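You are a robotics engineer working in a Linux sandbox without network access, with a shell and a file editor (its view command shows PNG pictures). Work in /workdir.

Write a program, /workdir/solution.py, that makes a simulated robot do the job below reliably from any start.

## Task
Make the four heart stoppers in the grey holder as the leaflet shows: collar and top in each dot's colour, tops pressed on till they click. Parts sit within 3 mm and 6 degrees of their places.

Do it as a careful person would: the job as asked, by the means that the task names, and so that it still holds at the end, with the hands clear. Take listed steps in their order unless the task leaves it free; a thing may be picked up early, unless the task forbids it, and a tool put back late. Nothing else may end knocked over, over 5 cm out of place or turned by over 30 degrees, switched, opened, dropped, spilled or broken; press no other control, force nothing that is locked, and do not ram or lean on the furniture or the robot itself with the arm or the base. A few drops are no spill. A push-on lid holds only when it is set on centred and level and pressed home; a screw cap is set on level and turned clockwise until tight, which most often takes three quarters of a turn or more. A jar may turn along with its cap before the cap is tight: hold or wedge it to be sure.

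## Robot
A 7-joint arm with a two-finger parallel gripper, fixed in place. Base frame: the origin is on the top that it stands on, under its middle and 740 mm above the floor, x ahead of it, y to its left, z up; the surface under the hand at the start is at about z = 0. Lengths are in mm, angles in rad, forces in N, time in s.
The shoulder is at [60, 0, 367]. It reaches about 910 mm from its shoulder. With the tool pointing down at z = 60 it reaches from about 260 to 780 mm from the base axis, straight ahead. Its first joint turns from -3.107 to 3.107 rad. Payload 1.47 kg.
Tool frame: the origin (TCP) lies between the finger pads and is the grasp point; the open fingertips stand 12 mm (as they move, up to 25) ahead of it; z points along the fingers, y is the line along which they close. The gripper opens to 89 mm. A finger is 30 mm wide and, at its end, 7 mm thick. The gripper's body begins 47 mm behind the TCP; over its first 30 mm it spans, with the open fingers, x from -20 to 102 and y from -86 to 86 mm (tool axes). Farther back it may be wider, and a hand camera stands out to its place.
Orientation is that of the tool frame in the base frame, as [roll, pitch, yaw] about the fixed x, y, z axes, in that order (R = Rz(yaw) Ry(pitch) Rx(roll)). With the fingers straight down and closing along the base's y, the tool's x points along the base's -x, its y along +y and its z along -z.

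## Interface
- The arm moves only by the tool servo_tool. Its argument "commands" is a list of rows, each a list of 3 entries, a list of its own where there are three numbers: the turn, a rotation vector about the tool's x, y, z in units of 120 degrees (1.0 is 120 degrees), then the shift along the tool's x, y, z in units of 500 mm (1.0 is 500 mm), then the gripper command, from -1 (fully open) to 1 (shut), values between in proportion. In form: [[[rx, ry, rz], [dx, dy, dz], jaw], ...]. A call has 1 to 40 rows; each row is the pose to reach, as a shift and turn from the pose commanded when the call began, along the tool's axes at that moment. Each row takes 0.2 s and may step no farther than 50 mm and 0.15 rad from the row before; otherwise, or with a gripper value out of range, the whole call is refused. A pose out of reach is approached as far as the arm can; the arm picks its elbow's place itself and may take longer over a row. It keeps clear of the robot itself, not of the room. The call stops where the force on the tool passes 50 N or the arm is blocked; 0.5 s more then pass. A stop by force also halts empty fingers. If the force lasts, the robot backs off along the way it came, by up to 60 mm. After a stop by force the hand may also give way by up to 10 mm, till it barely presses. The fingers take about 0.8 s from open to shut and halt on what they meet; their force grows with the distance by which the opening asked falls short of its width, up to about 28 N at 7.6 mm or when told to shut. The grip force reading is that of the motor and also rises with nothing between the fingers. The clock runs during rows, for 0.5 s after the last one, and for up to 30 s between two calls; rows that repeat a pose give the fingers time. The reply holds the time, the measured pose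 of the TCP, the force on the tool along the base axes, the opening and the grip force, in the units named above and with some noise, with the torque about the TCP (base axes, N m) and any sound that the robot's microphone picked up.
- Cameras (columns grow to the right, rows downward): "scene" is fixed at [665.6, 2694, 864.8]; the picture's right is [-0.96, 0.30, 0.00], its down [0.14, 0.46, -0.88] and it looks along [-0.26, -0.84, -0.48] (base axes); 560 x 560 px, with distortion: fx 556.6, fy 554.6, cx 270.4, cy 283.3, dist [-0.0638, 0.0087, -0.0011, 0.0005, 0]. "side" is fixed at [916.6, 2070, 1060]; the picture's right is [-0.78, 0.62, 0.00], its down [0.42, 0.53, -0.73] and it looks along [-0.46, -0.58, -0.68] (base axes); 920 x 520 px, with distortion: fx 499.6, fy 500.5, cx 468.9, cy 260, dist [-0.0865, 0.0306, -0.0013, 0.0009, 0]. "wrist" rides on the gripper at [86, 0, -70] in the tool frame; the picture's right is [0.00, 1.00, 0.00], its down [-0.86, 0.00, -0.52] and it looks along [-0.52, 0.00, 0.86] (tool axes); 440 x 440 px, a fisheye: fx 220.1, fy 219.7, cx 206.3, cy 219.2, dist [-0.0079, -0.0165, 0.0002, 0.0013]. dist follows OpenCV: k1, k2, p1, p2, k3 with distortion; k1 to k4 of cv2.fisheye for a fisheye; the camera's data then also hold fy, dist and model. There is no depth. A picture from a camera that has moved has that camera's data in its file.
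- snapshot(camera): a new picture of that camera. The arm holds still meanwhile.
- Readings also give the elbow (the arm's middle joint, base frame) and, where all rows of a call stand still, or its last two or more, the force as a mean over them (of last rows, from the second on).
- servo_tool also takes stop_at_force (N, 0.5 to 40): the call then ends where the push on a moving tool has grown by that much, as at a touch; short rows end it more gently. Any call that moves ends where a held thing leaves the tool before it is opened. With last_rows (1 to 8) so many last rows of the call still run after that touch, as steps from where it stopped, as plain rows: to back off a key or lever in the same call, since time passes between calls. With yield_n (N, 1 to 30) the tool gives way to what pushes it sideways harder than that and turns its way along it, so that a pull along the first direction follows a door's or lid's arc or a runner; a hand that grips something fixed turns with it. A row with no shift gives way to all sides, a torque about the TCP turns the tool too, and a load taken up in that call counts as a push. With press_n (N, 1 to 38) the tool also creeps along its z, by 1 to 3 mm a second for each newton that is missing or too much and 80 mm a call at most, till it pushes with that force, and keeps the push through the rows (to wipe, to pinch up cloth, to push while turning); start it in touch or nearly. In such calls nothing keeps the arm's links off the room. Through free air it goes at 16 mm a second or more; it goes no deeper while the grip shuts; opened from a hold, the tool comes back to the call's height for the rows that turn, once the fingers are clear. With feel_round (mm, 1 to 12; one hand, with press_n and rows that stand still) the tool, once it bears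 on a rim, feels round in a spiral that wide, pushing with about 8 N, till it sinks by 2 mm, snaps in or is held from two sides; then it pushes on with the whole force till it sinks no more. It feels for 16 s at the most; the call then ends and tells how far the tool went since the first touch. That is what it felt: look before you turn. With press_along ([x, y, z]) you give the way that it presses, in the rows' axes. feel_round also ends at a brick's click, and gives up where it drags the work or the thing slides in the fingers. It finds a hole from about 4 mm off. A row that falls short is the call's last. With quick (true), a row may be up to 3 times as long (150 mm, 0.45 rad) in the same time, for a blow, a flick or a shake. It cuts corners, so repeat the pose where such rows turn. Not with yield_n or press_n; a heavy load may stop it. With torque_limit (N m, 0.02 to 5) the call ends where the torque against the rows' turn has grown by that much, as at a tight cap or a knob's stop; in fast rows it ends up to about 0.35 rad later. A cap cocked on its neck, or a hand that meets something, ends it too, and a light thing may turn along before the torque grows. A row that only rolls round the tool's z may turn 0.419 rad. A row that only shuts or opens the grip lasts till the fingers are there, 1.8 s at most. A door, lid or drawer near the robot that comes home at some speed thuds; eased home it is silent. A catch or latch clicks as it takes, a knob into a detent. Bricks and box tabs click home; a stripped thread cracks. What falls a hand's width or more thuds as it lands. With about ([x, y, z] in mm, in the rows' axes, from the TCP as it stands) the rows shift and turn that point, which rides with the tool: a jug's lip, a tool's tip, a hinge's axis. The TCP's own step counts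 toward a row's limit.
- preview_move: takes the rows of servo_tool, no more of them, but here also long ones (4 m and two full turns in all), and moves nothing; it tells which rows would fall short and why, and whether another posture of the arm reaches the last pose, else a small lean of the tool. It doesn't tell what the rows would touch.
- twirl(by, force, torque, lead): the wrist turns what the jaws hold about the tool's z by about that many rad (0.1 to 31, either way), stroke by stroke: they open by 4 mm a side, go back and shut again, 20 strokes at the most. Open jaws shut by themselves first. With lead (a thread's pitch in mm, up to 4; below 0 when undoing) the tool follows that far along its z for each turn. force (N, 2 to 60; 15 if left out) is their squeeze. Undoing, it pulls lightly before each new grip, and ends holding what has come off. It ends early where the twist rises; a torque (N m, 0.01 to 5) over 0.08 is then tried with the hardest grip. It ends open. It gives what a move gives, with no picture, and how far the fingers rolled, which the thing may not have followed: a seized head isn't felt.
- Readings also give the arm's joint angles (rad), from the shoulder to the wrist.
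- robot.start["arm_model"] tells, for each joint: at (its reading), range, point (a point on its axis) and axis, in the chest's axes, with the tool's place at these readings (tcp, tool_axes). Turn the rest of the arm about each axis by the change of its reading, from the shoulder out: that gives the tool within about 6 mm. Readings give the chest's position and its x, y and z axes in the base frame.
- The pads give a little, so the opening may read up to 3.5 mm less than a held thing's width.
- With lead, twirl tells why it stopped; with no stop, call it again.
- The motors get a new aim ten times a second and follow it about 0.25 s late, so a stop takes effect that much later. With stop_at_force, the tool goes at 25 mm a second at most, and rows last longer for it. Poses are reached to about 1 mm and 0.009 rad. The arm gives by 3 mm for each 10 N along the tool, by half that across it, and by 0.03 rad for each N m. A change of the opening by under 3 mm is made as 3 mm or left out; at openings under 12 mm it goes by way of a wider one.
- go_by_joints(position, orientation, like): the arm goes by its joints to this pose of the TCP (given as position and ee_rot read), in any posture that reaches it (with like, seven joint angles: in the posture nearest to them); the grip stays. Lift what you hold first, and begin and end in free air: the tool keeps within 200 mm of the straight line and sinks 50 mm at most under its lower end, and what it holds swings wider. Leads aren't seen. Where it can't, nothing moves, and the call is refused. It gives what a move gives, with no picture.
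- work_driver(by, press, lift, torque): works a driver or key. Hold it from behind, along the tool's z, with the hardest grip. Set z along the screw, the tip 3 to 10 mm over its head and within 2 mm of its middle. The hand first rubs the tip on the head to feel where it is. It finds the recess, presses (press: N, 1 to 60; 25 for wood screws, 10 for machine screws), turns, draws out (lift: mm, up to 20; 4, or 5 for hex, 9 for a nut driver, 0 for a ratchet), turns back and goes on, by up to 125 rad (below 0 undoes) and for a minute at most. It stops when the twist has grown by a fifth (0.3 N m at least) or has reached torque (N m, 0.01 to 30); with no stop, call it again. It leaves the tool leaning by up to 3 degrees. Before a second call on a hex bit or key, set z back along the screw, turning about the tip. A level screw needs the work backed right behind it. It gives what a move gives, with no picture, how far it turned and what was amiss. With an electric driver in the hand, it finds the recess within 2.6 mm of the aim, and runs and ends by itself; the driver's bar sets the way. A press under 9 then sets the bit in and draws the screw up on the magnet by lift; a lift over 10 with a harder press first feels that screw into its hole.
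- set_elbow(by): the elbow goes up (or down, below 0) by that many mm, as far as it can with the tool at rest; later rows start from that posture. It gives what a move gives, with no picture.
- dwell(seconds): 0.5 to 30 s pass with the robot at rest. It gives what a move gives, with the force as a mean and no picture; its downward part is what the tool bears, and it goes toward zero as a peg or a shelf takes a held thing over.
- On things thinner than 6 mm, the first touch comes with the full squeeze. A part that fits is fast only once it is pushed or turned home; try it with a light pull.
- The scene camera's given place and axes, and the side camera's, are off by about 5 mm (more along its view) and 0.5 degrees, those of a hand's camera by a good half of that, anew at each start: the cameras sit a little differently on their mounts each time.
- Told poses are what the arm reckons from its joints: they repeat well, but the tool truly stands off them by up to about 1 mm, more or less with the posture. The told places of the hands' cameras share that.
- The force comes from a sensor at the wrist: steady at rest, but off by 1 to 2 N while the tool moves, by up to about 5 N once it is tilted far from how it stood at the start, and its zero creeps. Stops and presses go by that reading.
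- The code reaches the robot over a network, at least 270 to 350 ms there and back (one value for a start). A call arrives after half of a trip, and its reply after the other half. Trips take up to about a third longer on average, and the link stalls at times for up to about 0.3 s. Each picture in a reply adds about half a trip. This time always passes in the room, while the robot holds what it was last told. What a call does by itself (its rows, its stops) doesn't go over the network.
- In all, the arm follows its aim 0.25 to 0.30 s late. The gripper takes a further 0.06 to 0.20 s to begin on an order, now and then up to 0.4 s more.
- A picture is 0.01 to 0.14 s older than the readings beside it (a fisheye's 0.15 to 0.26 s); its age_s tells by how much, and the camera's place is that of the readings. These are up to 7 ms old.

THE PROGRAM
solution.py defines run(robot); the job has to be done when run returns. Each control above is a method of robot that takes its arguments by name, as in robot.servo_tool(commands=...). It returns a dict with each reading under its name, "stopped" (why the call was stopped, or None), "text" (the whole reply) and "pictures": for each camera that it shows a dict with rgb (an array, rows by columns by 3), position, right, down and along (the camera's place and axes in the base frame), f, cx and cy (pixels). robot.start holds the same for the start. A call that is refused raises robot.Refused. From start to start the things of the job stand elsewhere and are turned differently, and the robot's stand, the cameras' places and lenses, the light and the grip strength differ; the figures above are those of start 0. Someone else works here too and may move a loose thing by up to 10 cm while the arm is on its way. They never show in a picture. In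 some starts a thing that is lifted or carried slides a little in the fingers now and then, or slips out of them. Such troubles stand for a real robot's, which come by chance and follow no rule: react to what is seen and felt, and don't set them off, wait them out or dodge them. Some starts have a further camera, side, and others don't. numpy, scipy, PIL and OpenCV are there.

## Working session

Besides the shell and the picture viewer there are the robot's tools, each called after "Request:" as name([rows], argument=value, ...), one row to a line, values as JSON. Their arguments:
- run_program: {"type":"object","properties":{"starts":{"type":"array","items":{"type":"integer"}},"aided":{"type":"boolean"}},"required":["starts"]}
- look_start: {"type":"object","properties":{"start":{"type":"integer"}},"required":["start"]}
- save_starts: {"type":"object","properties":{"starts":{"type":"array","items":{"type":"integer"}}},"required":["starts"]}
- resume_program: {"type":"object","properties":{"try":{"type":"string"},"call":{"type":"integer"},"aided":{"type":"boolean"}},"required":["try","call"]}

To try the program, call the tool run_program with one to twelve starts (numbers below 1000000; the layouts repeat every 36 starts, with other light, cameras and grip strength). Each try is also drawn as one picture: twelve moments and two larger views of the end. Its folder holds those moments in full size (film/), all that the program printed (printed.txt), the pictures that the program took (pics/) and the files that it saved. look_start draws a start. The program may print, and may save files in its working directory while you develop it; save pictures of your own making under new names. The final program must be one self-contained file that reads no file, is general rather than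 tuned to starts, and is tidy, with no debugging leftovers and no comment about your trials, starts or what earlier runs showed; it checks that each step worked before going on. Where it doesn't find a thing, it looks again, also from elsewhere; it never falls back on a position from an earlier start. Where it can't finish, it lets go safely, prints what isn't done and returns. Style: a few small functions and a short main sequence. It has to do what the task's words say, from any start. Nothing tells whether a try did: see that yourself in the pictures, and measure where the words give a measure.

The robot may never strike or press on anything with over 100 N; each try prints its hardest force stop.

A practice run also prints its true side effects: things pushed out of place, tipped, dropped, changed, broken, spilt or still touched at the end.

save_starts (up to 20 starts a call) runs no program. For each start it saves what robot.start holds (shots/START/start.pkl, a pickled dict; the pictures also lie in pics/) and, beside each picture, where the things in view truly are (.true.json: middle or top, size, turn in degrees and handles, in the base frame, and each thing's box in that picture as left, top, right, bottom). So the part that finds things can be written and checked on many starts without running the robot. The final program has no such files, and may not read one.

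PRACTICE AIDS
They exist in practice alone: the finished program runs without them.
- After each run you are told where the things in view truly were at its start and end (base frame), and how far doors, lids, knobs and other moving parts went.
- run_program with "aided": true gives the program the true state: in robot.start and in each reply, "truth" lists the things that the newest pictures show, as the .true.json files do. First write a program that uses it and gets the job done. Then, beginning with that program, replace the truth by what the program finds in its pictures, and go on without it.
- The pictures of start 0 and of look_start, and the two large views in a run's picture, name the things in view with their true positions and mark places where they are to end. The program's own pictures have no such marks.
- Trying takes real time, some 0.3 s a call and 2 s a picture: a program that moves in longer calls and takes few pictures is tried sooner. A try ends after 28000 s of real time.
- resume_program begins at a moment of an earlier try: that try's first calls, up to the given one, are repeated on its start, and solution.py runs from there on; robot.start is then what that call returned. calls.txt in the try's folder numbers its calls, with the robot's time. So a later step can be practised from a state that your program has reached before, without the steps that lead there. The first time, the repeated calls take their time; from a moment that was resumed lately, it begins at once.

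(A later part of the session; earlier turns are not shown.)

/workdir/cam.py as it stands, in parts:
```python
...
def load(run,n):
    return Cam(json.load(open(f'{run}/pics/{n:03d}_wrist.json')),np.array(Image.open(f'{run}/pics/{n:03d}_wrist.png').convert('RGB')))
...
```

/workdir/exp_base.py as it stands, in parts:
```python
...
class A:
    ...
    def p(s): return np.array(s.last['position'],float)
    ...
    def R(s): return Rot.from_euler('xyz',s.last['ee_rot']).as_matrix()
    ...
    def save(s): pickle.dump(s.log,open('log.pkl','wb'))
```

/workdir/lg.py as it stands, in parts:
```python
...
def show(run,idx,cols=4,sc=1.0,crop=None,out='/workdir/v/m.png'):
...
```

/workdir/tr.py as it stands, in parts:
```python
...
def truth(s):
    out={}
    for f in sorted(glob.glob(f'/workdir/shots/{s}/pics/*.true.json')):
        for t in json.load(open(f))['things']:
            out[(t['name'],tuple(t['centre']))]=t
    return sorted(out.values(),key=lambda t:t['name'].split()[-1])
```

```bash
cd /workdir && ls && cat exp_base.py exp_kin.py cam.py tr.py lg.py && ls runs | head -80
```

```text
cam.py
e1.py
e2.py
e3.py
exp_base.py
exp_kin.py
lg.py
mont.py
pics
runs
shots
solution.py
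start0
tr.py
v
import numpy as np, pickle
from scipy.spatial.transform import Rotation as Rot
np.set_printoptions(precision=2,suppress=True,linewidth=200)
def rz(a): return Rot.from_euler('z',a,degrees=True).as_matrix()
def ry(a): return Rot.from_euler('y',a,degrees=True).as_matrix()
def down(yaw,tilt=0):
    # tilt>0: fingers point toward tool +x (camera side goes up)
    return rz(yaw)@np.diag([-1.,1,-1])@ry(tilt)
class A:
    quiet=False
    def __init__(s,robot):
        s.r=robot; s.last=robot.start; s.jaw=-1; s.truth=robot.start.get('truth'); s.log=[]
    @property
    def p(s): return np.array(s.last['position'],float)
    @property
    def R(s): return Rot.from_euler('xyz',s.last['ee_rot']).as_matrix()
    def say(s,tag):
        l=s.last
        extra=[x for x in l['text'].split('\n') if not x.startswith(('clock','position','ee_rot','force','wrist_t','finger_gap','grasp_f','joint','elbow','chest','mean force','truth'))]
        print(tag,l['clock'],s.p,np.degrees(l['ee_rot']).round(1),'F',l['force'],'T',l['wrist_torque'],'gap',l['finger_gap'],l['grasp_force'],'q',np.round(l['joint angles'],2),[e[:90] for e in extra])
    def go(s,p=None,R=None,gap=None,step=45,tag='go',hold=1,**kw):
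        p=s.p if p is None else np.array(p,float); R=s.R if R is None else R
        if gap is not None: s.jaw=1-2*gap/89
        d=s.R.T@(p-s.p); w=Rot.from_matrix(s.R.T@R).as_rotvec()
        n=int(max(np.linalg.norm(d)/step,np.linalg.norm(w)/0.14))+1
        rows=[[list(w*k/n/np.radians(120)),list(d*k/n/500),s.jaw] for k in list(range(1,n+1))+[n]*hold]
        s.last=s.r.servo_tool(commands=rows,**kw); s.say(tag)
    def grip(s,gap):
        s.jaw=1-2*gap/89
        s.last=s.r.servo_tool(commands=[[[0,0,0],[0,0,0],s.jaw]]*3); s.say('grip')
    def snap(s):
        r=s.r.snapshot(camera='wrist'); r['state']={k:v for k,v in s.last.items() if k!='pictures'}; s.log.append(r); s.truth=r.get('truth'); s.quiet or print('snap',len(s.log)-1)
    def show(s,*keys):
        for t in s.truth:
            if any(k in t['name'] for k in keys): print('   ',t['name'],t['centre'],t['yaw'],t['tilt'])
    def save(s): pickle.dump(s.log,open('log.pkl','wb'))
def frame(R=np.eye(3), p=(0, 0, 0)):
    R, p = np.asarray(R, float), np.asarray(p, float)
    T = np.zeros(np.broadcast_shapes(R.shape[:-2], p.shape[:-1]) + (4, 4))
    T[..., :3, :3], T[..., :3, 3], T[..., 3, 3] = R, p, 1
    return T
class Kin:
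    def __init__(s, start):
        m = start['arm_model']
        chest = frame(np.array(start['chest axes']).T, start['chest position'])
        s.zero = np.array(m['at']); s.low, s.high = (np.array(m['range']) + [0.12, -0.12]).T
        s.axes = np.array(m['axis']) @ chest[:3, :3].T
        s.axes /= np.linalg.norm(s.axes,axis=1,keepdims=True)
        s.points = np.array(m['point']) @ chest[:3, :3].T + chest[:3, 3]
        s.tool = chest @ frame(Rot.from_matrix(np.array(m['tool_axes']).T).as_matrix(), m['tcp'])
    def forward(s, q):
        T, points, axes = frame(p=np.zeros((len(q), 3))), [], []
        for i in range(7):
            points.append(T[:, :3, :3] @ s.points[i] + T[:, :3, 3]); axes.append(T[:, :3, :3] @ s.axes[i])
            R = Rot.from_rotvec(np.outer(q[:, i] - s.zero[i], s.axes[i])).as_matrix()
            T = T @ frame(R, s.points[i] - R @ s.points[i])
        return T @ s.tool, np.stack(points, 1), np.stack(axes, 1)
    def inverse(s, goals, seed=None, steps=40):
        if seed is None:
            wrist = goals[:, :3, 3] - 240 * goals[:, :3, 2] - s.points[0]
            q = np.tile([0, .4, 0, 2., 0, .6, 0], (len(goals), 1)); q[:, 0] = np.arctan2(wrist[:, 1], wrist[:, 0])
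            T = s.forward(q)[0]; D = T[:, :3, :3].transpose(0, 2, 1) @ goals[:, :3, :3]
            q[:, 6] = np.arctan2(D[:, 1, 0] - D[:, 0, 1], D[:, 0, 0] + D[:, 1, 1])
        else: q = np.array(np.broadcast_to(seed, (len(goals), 7)))
        for k in range(steps):
            T, points, axes = s.forward(q)
            e = np.hstack([(goals - T)[:, :3, 3] / 250, Rot.from_matrix(goals[:, :3, :3] @ T[:, :3, :3].transpose(0, 2, 1)).as_rotvec()])
            J = np.concatenate([np.cross(axes, T[:, None, :3, 3] - points) / 250, axes], 2)
            pull = -q * [0, 0, .3, 0, .02, 0, .02] * (k < steps - 10)
            rest = e - np.einsum('nji,nj->ni', J, pull)
            dq = pull + (J @ np.linalg.solve(J.transpose(0, 2, 1) @ J + 1e-3 * np.eye(6), rest[..., None]))[..., 0]
            q = np.clip(q + dq / np.maximum(1, 2 * abs(dq).max(1, keepdims=True)), s.low, s.high)
        return q, np.linalg.norm(e, axis=1) < 0.005
def gj(a,p,R):
    K=Kin(a.r.start); q,ok=K.inverse(frame(R,p)[None]); print('ik',q,ok)
    a.last=a.r.go_by_joints(position=list(map(float,p)),orientation=list(Rot.from_matrix(R).as_euler('xyz')),like=list(q[0])); a.say('gj')
def rx(a): return Rot.from_euler('x',a,degrees=True).as_matrix()
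import json,numpy as np,cv2
from PIL import Image
class Cam:
    def __init__(s,d,rgb=None):
        s.p=np.array(d['position'],float); R=np.array([d['right'],d['down'],d['along']],float)
        u,_,v=np.linalg.svd(R); s.R=u@v
        s.f=np.array([d['f'],d['fy']]); s.c=np.array([d['cx'],d['cy']]); s.k=np.array(d['dist']); s.rgb=d['rgb'] if rgb is None else rgb
    def proj(s,P):
        q=(np.asarray(P,float)-s.p)@s.R.T
        r=np.hypot(q[...,0],q[...,1])+1e-9; t=np.arctan2(r,q[...,2]); t2=t*t
        td=t*(1+t2*(s.k[0]+t2*(s.k[1]+t2*(s.k[2]+t2*s.k[3]))))
        return q[...,:2]*(td/r)[...,None]*s.f+s.c
    def ray(s,uv):
        m=(np.asarray(uv,float)-s.c)/s.f; td=np.linalg.norm(m,axis=-1)+1e-9; t=td.copy()
        for _ in range(8):
            t2=t*t; t=td/(1+t2*(s.k[0]+t2*(s.k[1]+t2*(s.k[2]+t2*s.k[3]))))
        return np.concatenate([m*(np.sin(t)/td)[...,None],np.cos(t)[...,None]],-1)@s.R
    def onz(s,uv,z):
        d=s.ray(uv); return s.p+d*((z-s.p[2])/d[...,2])[...,None]
    def plane(s,o,a,b,w,h,res):
        u=(np.arange(int(w/res))*res-w/2); v=(np.arange(int(h/res))*res-h/2)
        P=np.array(o)+u[None,:,None]*np.array(a)+v[:,None,None]*np.array(b)
        m=s.proj(P).astype(np.float32)
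        return cv2.remap(s.rgb,m[...,0],m[...,1],cv2.INTER_CUBIC)
def load(run,n):
    return Cam(json.load(open(f'{run}/pics/{n:03d}_wrist.json')),np.array(Image.open(f'{run}/pics/{n:03d}_wrist.png').convert('RGB')))
def grid(im,res,step=10):
    im=im.copy(); h,w=im.shape[:2]; o=im.copy()
    for k in range(-50,51):
        c=(255,0,0) if k==0 else (0,255,255)
        x=int(round(w/2+k*step/res)); y=int(round(h/2+k*step/res))
        cv2.line(o,(x,0),(x,h),c,1); cv2.line(o,(0,y),(w,y),c,1)
    return cv2.addWeighted(im,.7,o,.3,0)
import json,glob,pickle
def truth(s):
    out={}
    for f in sorted(glob.glob(f'/workdir/shots/{s}/pics/*.true.json')):
        for t in json.load(open(f))['things']:
            out[(t['name'],tuple(t['centre']))]=t
    return sorted(out.values(),key=lambda t:t['name'].split()[-1])
import pickle,sys,numpy as np
from PIL import Image,ImageDraw
def show(run,idx,cols=4,sc=1.0,crop=None,out='/workdir/v/m.png'):
    L=pickle.load(open(f'{run}/log.pkl','rb'))
    ims=[Image.fromarray(L[i]['pictures']['wrist']['rgb']) for i in idx]
    if crop: ims=[i.crop(crop) for i in ims]
    w,h=[int(v*sc) for v in ims[0].size]
    M=Image.new('RGB',(w*cols,h*((len(ims)+cols-1)//cols)))
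    for k,i in enumerate(ims):
        i=i.resize((w,h),Image.BICUBIC); ImageDraw.Draw(i).text((3,3),str(idx[k]),fill=(0,255,255)); M.paste(i,(w*(k%cols),h*(k//cols)))
    M.save(out)
003_start13
004_start13
005_start12
006_start12
007_start12
008_start6
008_start7
011_start73
011_start77
011_start79
012_start72
012_start74
012_start75
012_start76
012_start78
012_start80
012_start81
012_start82
012_start83
012_start84
012_start85
013_start86
013_start87
013_start88
013_start89
013_start90
013_start91
013_start92
013_start93
013_start94
013_start95
013_start96
014_start100
014_start101
014_start102
014_start103
014_start104
014_start105
014_start106
014_start107
014_start97
014_start98
014_start99
```

View /workdir/start0/pics/000_wrist.png

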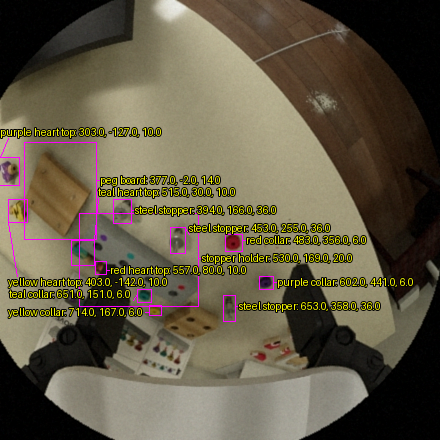

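```bash
cd /workdir && cat e3.py && python3 -c "
import lg
lg.show('runs/012_start76',range(2,14),4,1.0)
"; python3 -c "
import pickle
L=pickle.load(open('/workdir/runs/012_start76/log.pkl','rb'))
print(len(L)); print({k:(v if k!='rgb' else v.shape) for k,v in L[5]['pictures']['wrist'].items()}); print(L[11]['truth'])
"
```

```text
def run(robot):
    a=A(robot); a.quiet=True; a.say=lambda t:None
    az=np.degrees(np.arctan2(a.p[1],a.p[0]-60))
    A_=list(np.arange(-112.5,113,25)); 
    if az>0: A_=A_[::-1]
    K=Kin(robot.start); sg=1 if az<0 else -1; a.grip(0)
    def gj(p,R):
        q,ok=K.inverse(frame(R,p)[None])
        try: a.last=a.r.go_by_joints(position=list(map(float,p)),orientation=list(Rot.from_matrix(R).as_euler('xyz')),like=list(q[0]))
        except robot.Refused: print('refused',p); return
        if a.last['stopped']: print(a.last['stopped'])
    def to(z,r=360,h=330,sg=sg): gj(np.array([60,0,0])+rz(z)@[r,0,h],down(z+sg*90))
    to(az)
    for z in A_:
        to(z); a.snap()
    T={t['name']:t for l in a.log for t in l['truth']}
    L=T['stopper leaflet']; H=T['stopper holder']; n=rz(L['yaw'])@[0,-1,0]; h=np.array(H['centre'])
    hz=np.degrees(np.arctan2(h[1],h[0]-60)); to(hz)
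    for k in (-135,-45,45,135):
        R=down(hz+180+k); gj(h*[1,1,0]+[0,0,150]-R[:,0]*30,R); a.snap()
    to(hz,sg=-sg)
    for z in hz+np.arange(-60,61,20):
        v=(np.array([60,0,0])+rz(z)@[600,0,0]-L['centre'])@n-96
        if 100<v<520: to(z,600,250,-sg); a.snap()
    a.save()
16
{'position': array([430.1,   6.6, 398.9]), 'right': array([ 0.9757, -0.2188,  0.0025]), 'down': array([-0.1883, -0.8341,  0.5184]), 'along': array([-0.1114, -0.5064, -0.8551]), 'f': 220.1, 'cx': 206.3, 'cy': 219.2, 'fy': 219.7, 'dist': array([-0.0079, -0.0165,  0.0002,  0.0013]), 'model': 'fisheye', 'age_s': 0.251, 'rgb': (440, 440, 3)}
[{'name': 'stopper holder', 'centre': [208.0, 300.0, 20.0], 'size': [252.0, 74.0, 40.0], 'yaw': -90.0, 'tilt': 0, 'foot_top_z': [0.0, 40.0]}, {'name': 'steel stopper', 'centre': [76.0, 497.0, 36.0], 'size': [26.0, 26.0, 72.0], 'yaw': -116.0, 'tilt': 0, 'foot_top_z': [0.0, 72.0]}, {'name': 'red collar', 'centre': [318.0, 270.0, 6.0], 'size': [30.0, 30.0, 12.0], 'yaw': -166.0, 'tilt': 0, 'foot_top_z': [0.0, 12.0]}, {'name': 'steel stopper', 'centre': [56.0, 617.0, 36.0], 'size': [26.0, 26.0, 72.0], 'yaw': -133.0, 'tilt': 0, 'foot_top_z': [0.0, 72.0]}, {'name': 'yellow collar', 'centre': [48.0, 384.0, 6.0], 'size': [30.0, 30.0, 12.0], 'yaw': -132.0, 'tilt': 0, 'foot_top_z': [0.0, 12.0]}, {'name': 'steel stopper', 'centre': [412.0, 550.0, 36.0], 'size': [26.0, 26.0, 72.0], 'yaw': -111.0, 'tilt': 0, 'foot_top_z': [0.0, 72.0]}, {'name': 'teal collar', 'centre': [129.0, 355.0, 6.0], 'size': [30.0, 30.0, 12.0], 'yaw': -143.0, 'tilt': 0, 'foot_top_z': [0.0, 12.0]}, {'name': 'steel stopper', 'centre': [183.0, 509.0, 36.0], 'size': [26.0, 26.0, 72.0], 'yaw': 35.0, 'tilt': 0, 'foot_top_z': [0.0, 72.0]}, {'name': 'purple collar', 'centre': [315.0, 333.0, 6.0], 'size':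 [30.0, 30.0, 12.0], 'yaw': -168.0, 'tilt': 0, 'foot_top_z': [0.0, 12.0]}, {'name': 'red heart top', 'centre': [349.0, 4.0, 10.0], 'size': [48.0, 22.0, 49.0], 'yaw': -151.0, 'tilt': 93, 'foot_top_z': [-2.0, 23.0]}, {'name': 'yellow heart top', 'centre': [286.0, 176.0, 10.0], 'size': [48.0, 22.0, 49.0], 'yaw': -7.0, 'tilt': 93, 'foot_top_z': [-2.0, 23.0]}, {'name': 'teal heart top', 'centre': [106.0, 351.0, 18.0], 'size': [48.0, 22.0, 49.0], 'yaw': -91.0, 'tilt': 113, 'foot_top_z': [-2.0, 38.0]}, {'name': 'purple heart top', 'centre': [33.0, 301.0, 10.0], 'size': [48.0, 22.0, 49.0], 'yaw': -75.0, 'tilt': 93, 'foot_top_z': [-2.0, 23.0]}, {'name': 'peg board', 'centre': [218.0, 65.0, 14.0], 'size': [128.0, 140.0, 27.0], 'yaw': -90.0, 'tilt': 0, 'foot_top_z': [0.0, 27.0]}, {'name': 'drilled block', 'centre': [293.0, 515.0, 19.0], 'size': [100.0, 108.0, 38.0], 'yaw': -90.0, 'tilt': 0, 'foot_top_z': [0.0, 38.0]}, {'name': 'stopper leaflet', 'centre': [482.0, 300.0, 133.0], 'size': [420.0, 193.0, 265.0], 'yaw': -90.0, 'tilt': 0, 'foot_top_z': [0.0, 265.0]}]
```

View /workdir/v/m.png

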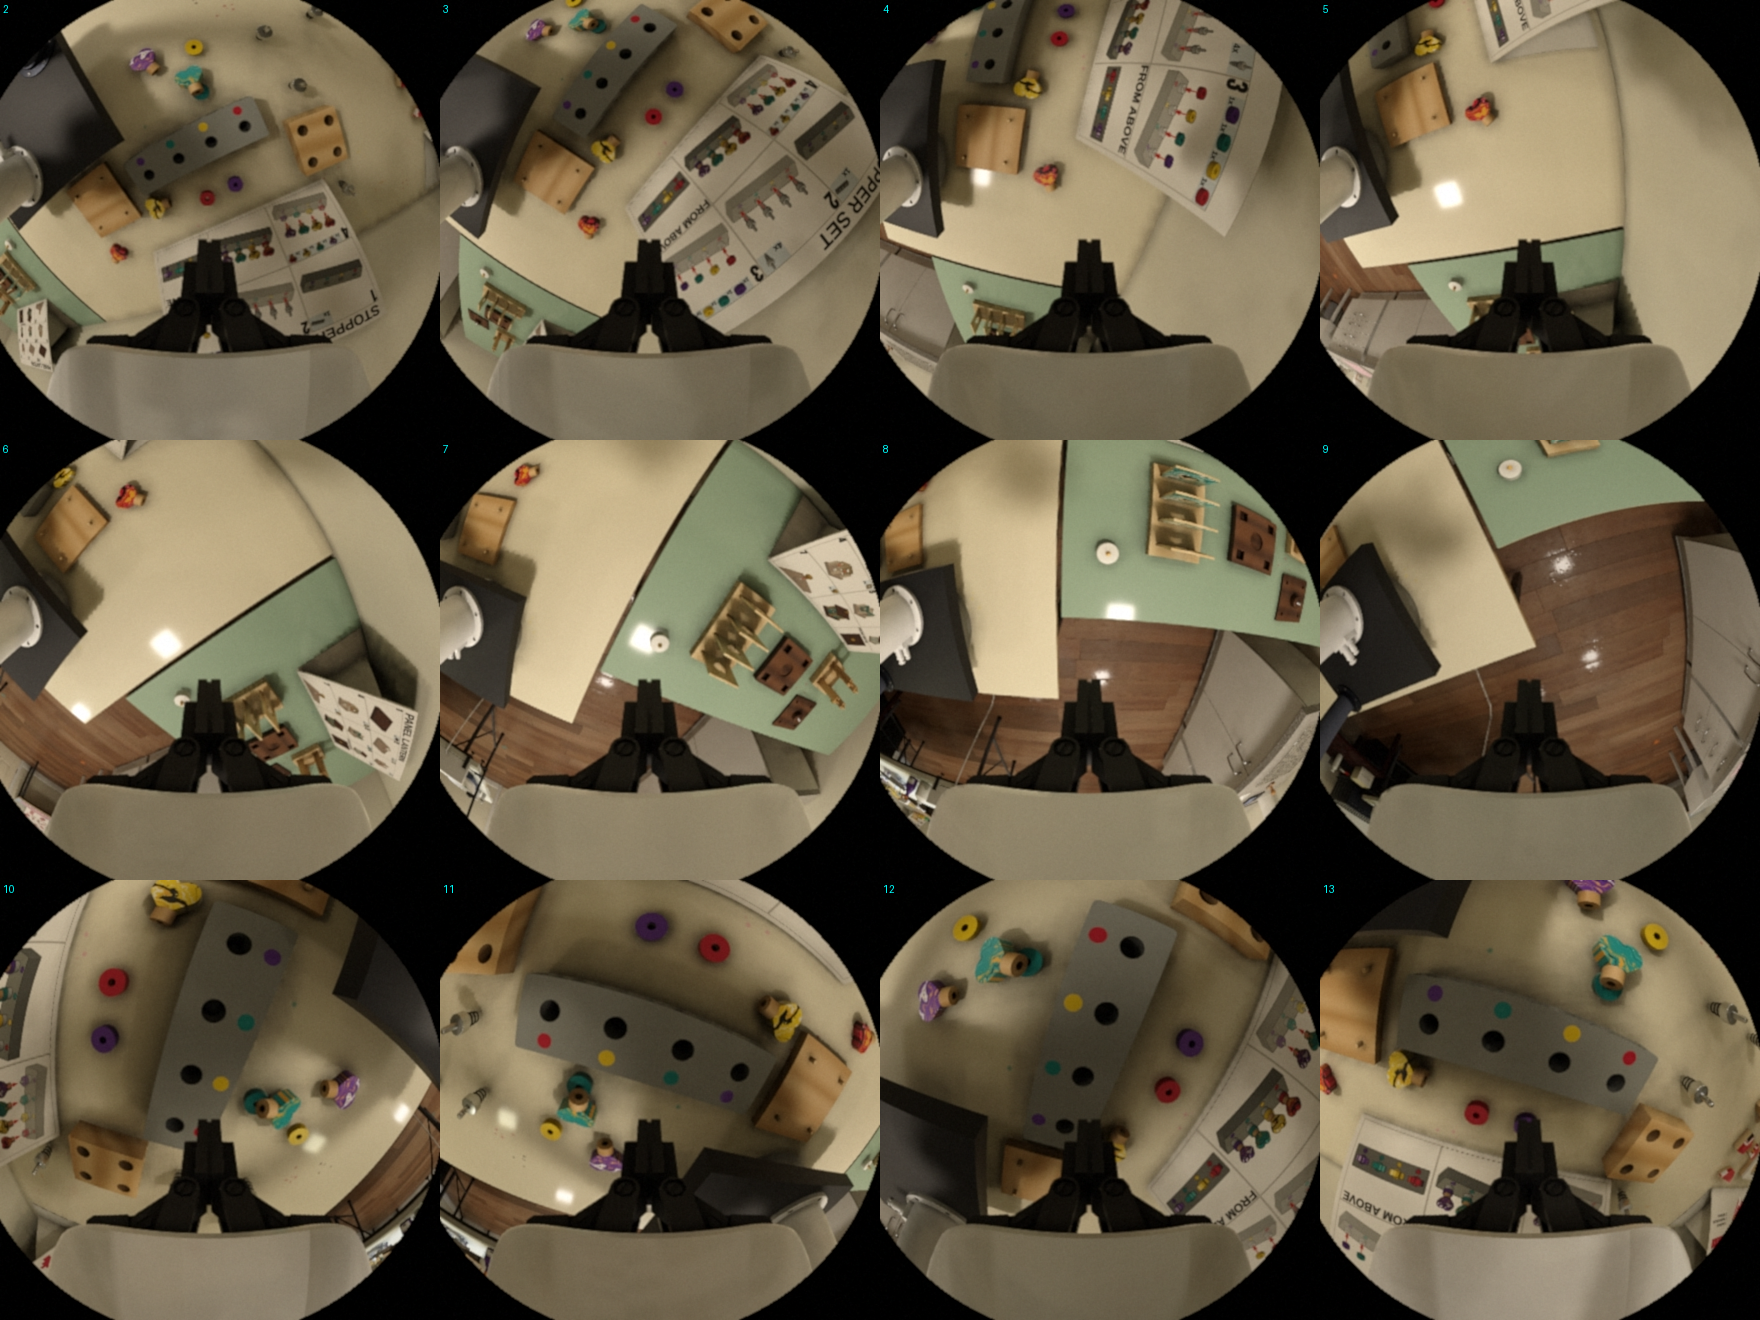

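```bash
cd /workdir && cat > lay.py <<'EOF'
import glob,pickle,numpy as np,cv2,json
from tr import truth
def layout(l):
    T={}
    def add(t):
        key=t['name'] if t['name']!='steel stopper' else (t['name'],round(t['centre'][0]/12),round(t['centre'][1]/12))
        T.setdefault(key,t)
    fs=glob.glob(f'/workdir/runs/01[1-4]_start{72+l}/log.pkl')
    if fs:
        for e in pickle.load(open(fs[0],'rb')):
            for t in e['truth']: add(t)
    else:
        for t in truth(l): add(t)
    return list(T.values())
COL={'red':(220,30,30),'yellow':(220,200,0),'teal':(0,170,160),'purple':(130,40,180)}
def draw(ts,sc=0.42,title=''):
    W=int(1300*sc);H=int(1500*sc); im=np.full((H,W,3),255,np.uint8)
    def px(p): return (int((p[0]+350)*sc),int((750-p[1])*sc))
    cv2.rectangle(im,px((-135,-127)),px((137,212)),(60,60,60),1); cv2.circle(im,px((60,0)),int(720*sc),(200,200,200),1); cv2.circle(im,px((60,0)),int(65*sc),(200,200,200),1)
    for t in ts:
        n=t['name'];c=np.array(t['centre']);a=np.radians(t['yaw']);R=np.array([[np.cos(a),-np.sin(a)],[np.sin(a),np.cos(a)]]);s=np.array(t['size'])
        col=next((v for k,v in COL.items() if n.startswith(k)),(90,90,90))
        if 'collar' in n: cv2.circle(im,px(c),int(15*sc),col,-1);continue
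        if n=='steel stopper' and t['tilt']<30: cv2.circle(im,px(c),int(13*sc),(0,0,0),-1);continue
        if 'heart' in n:
            k=np.array([[-24,-24],[24,-24],[24,-5],[11,10],[11,24],[-11,24],[-11,10],[-24,-5]]) if t['tilt']>30 else np.array([[-24,-9],[24,-9],[24,9],[-24,9]])
            cv2.polylines(im,[np.array([px(c[:2]+R@q) for q in k])],True,col,2 if t['tilt']==93 else 1)
            if t['tilt']!=93: cv2.putText(im,str(t['tilt']),px(c+[25,0,0]),0,.35,col)
            continue
        if n=='steel stopper': s=np.array([26,72])
        k=np.array([[-1,-1],[1,-1],[1,1],[-1,1]])*s[:2]/2
        cv2.polylines(im,[np.array([px(c[:2]+R@q) for q in k])],True,(200,120,40) if 'block' in n or 'peg' in n else col,1)
    cv2.putText(im,title,(5,20),0,.7,(0,0,255),2)
    return im
if __name__=='__main__':
    from PIL import Image
    A={l:layout(l) for l in range(36)}; pickle.dump(A,open('layouts.pkl','wb'))
    for k in range(3):
        ims=[draw(A[l],0.36,str(l)) for l in range(12*k,12*k+12)]
        Image.fromarray(np.vstack([np.hstack(ims[i*4:i*4+4]) for i in range(3)])).save(f'v/lay{k}.png')
    for l in A: print(l,len(A[l]),sorted(set(t['name'] for t in A[l] if not any(k in t['name'] for k in ('heart','collar','steel','holder','peg b','drilled','stopper leaf')))))
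EOF
python3 lay.py
```

```text
0 14 []
1 19 ['medium poured block', 'poured panel', 'tall poured block']
2 19 ['medium poured block', 'poured panel', 'tall poured block']
3 19 ['medium poured block', 'poured panel', 'tall poured block']
4 19 ['medium poured block', 'poured panel', 'tall poured block']
5 19 ['medium poured block', 'poured panel', 'tall poured block']
6 19 ['medium poured block', 'poured panel', 'tall poured block']
7 19 ['medium poured block', 'poured panel', 'tall poured block']
8 16 ['medium poured block', 'tall poured block']
9 18 ['medium poured block', 'tall poured block']
10 19 ['medium poured block', 'poured panel', 'tall poured block']
11 19 ['medium poured block', 'poured panel', 'tall poured block']
12 19 ['medium poured block', 'poured panel', 'tall poured block']
13 19 ['medium poured block', 'poured panel', 'tall poured block']
14 19 ['medium poured block', 'poured panel', 'tall poured block']
15 19 ['medium poured block', 'poured panel', 'tall poured block']
16 19 ['medium poured block', 'poured panel', 'tall poured block']
17 19 ['medium poured block', 'poured panel', 'tall poured block']
18 19 ['medium poured block', 'poured panel', 'tall poured block']
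19 17 ['poured panel']
20 17 ['poured panel']
21 19 ['medium poured block', 'poured panel', 'tall poured block']
22 19 ['medium poured block', 'poured panel', 'tall poured block']
23 18 ['medium poured block', 'tall poured block']
24 19 ['medium poured block', 'poured panel', 'tall poured block']
25 19 ['medium poured block', 'poured panel', 'tall poured block']
26 18 ['medium poured block', 'tall poured block']
27 19 ['medium poured block', 'poured panel', 'tall poured block']
28 19 ['medium poured block', 'poured panel', 'tall poured block']
29 19 ['medium poured block', 'poured panel', 'tall poured block']
30 19 ['medium poured block', 'poured panel', 'tall poured block']
31 16 ['medium poured block', 'tall poured block']
32 19 ['medium poured block', 'poured panel', 'tall poured block']
33 19 ['medium poured block', 'poured panel', 'tall poured block']
34 19 ['medium poured block', 'poured panel', 'tall poured block']
35 19 ['medium poured block', 'poured panel', 'tall poured block']
```

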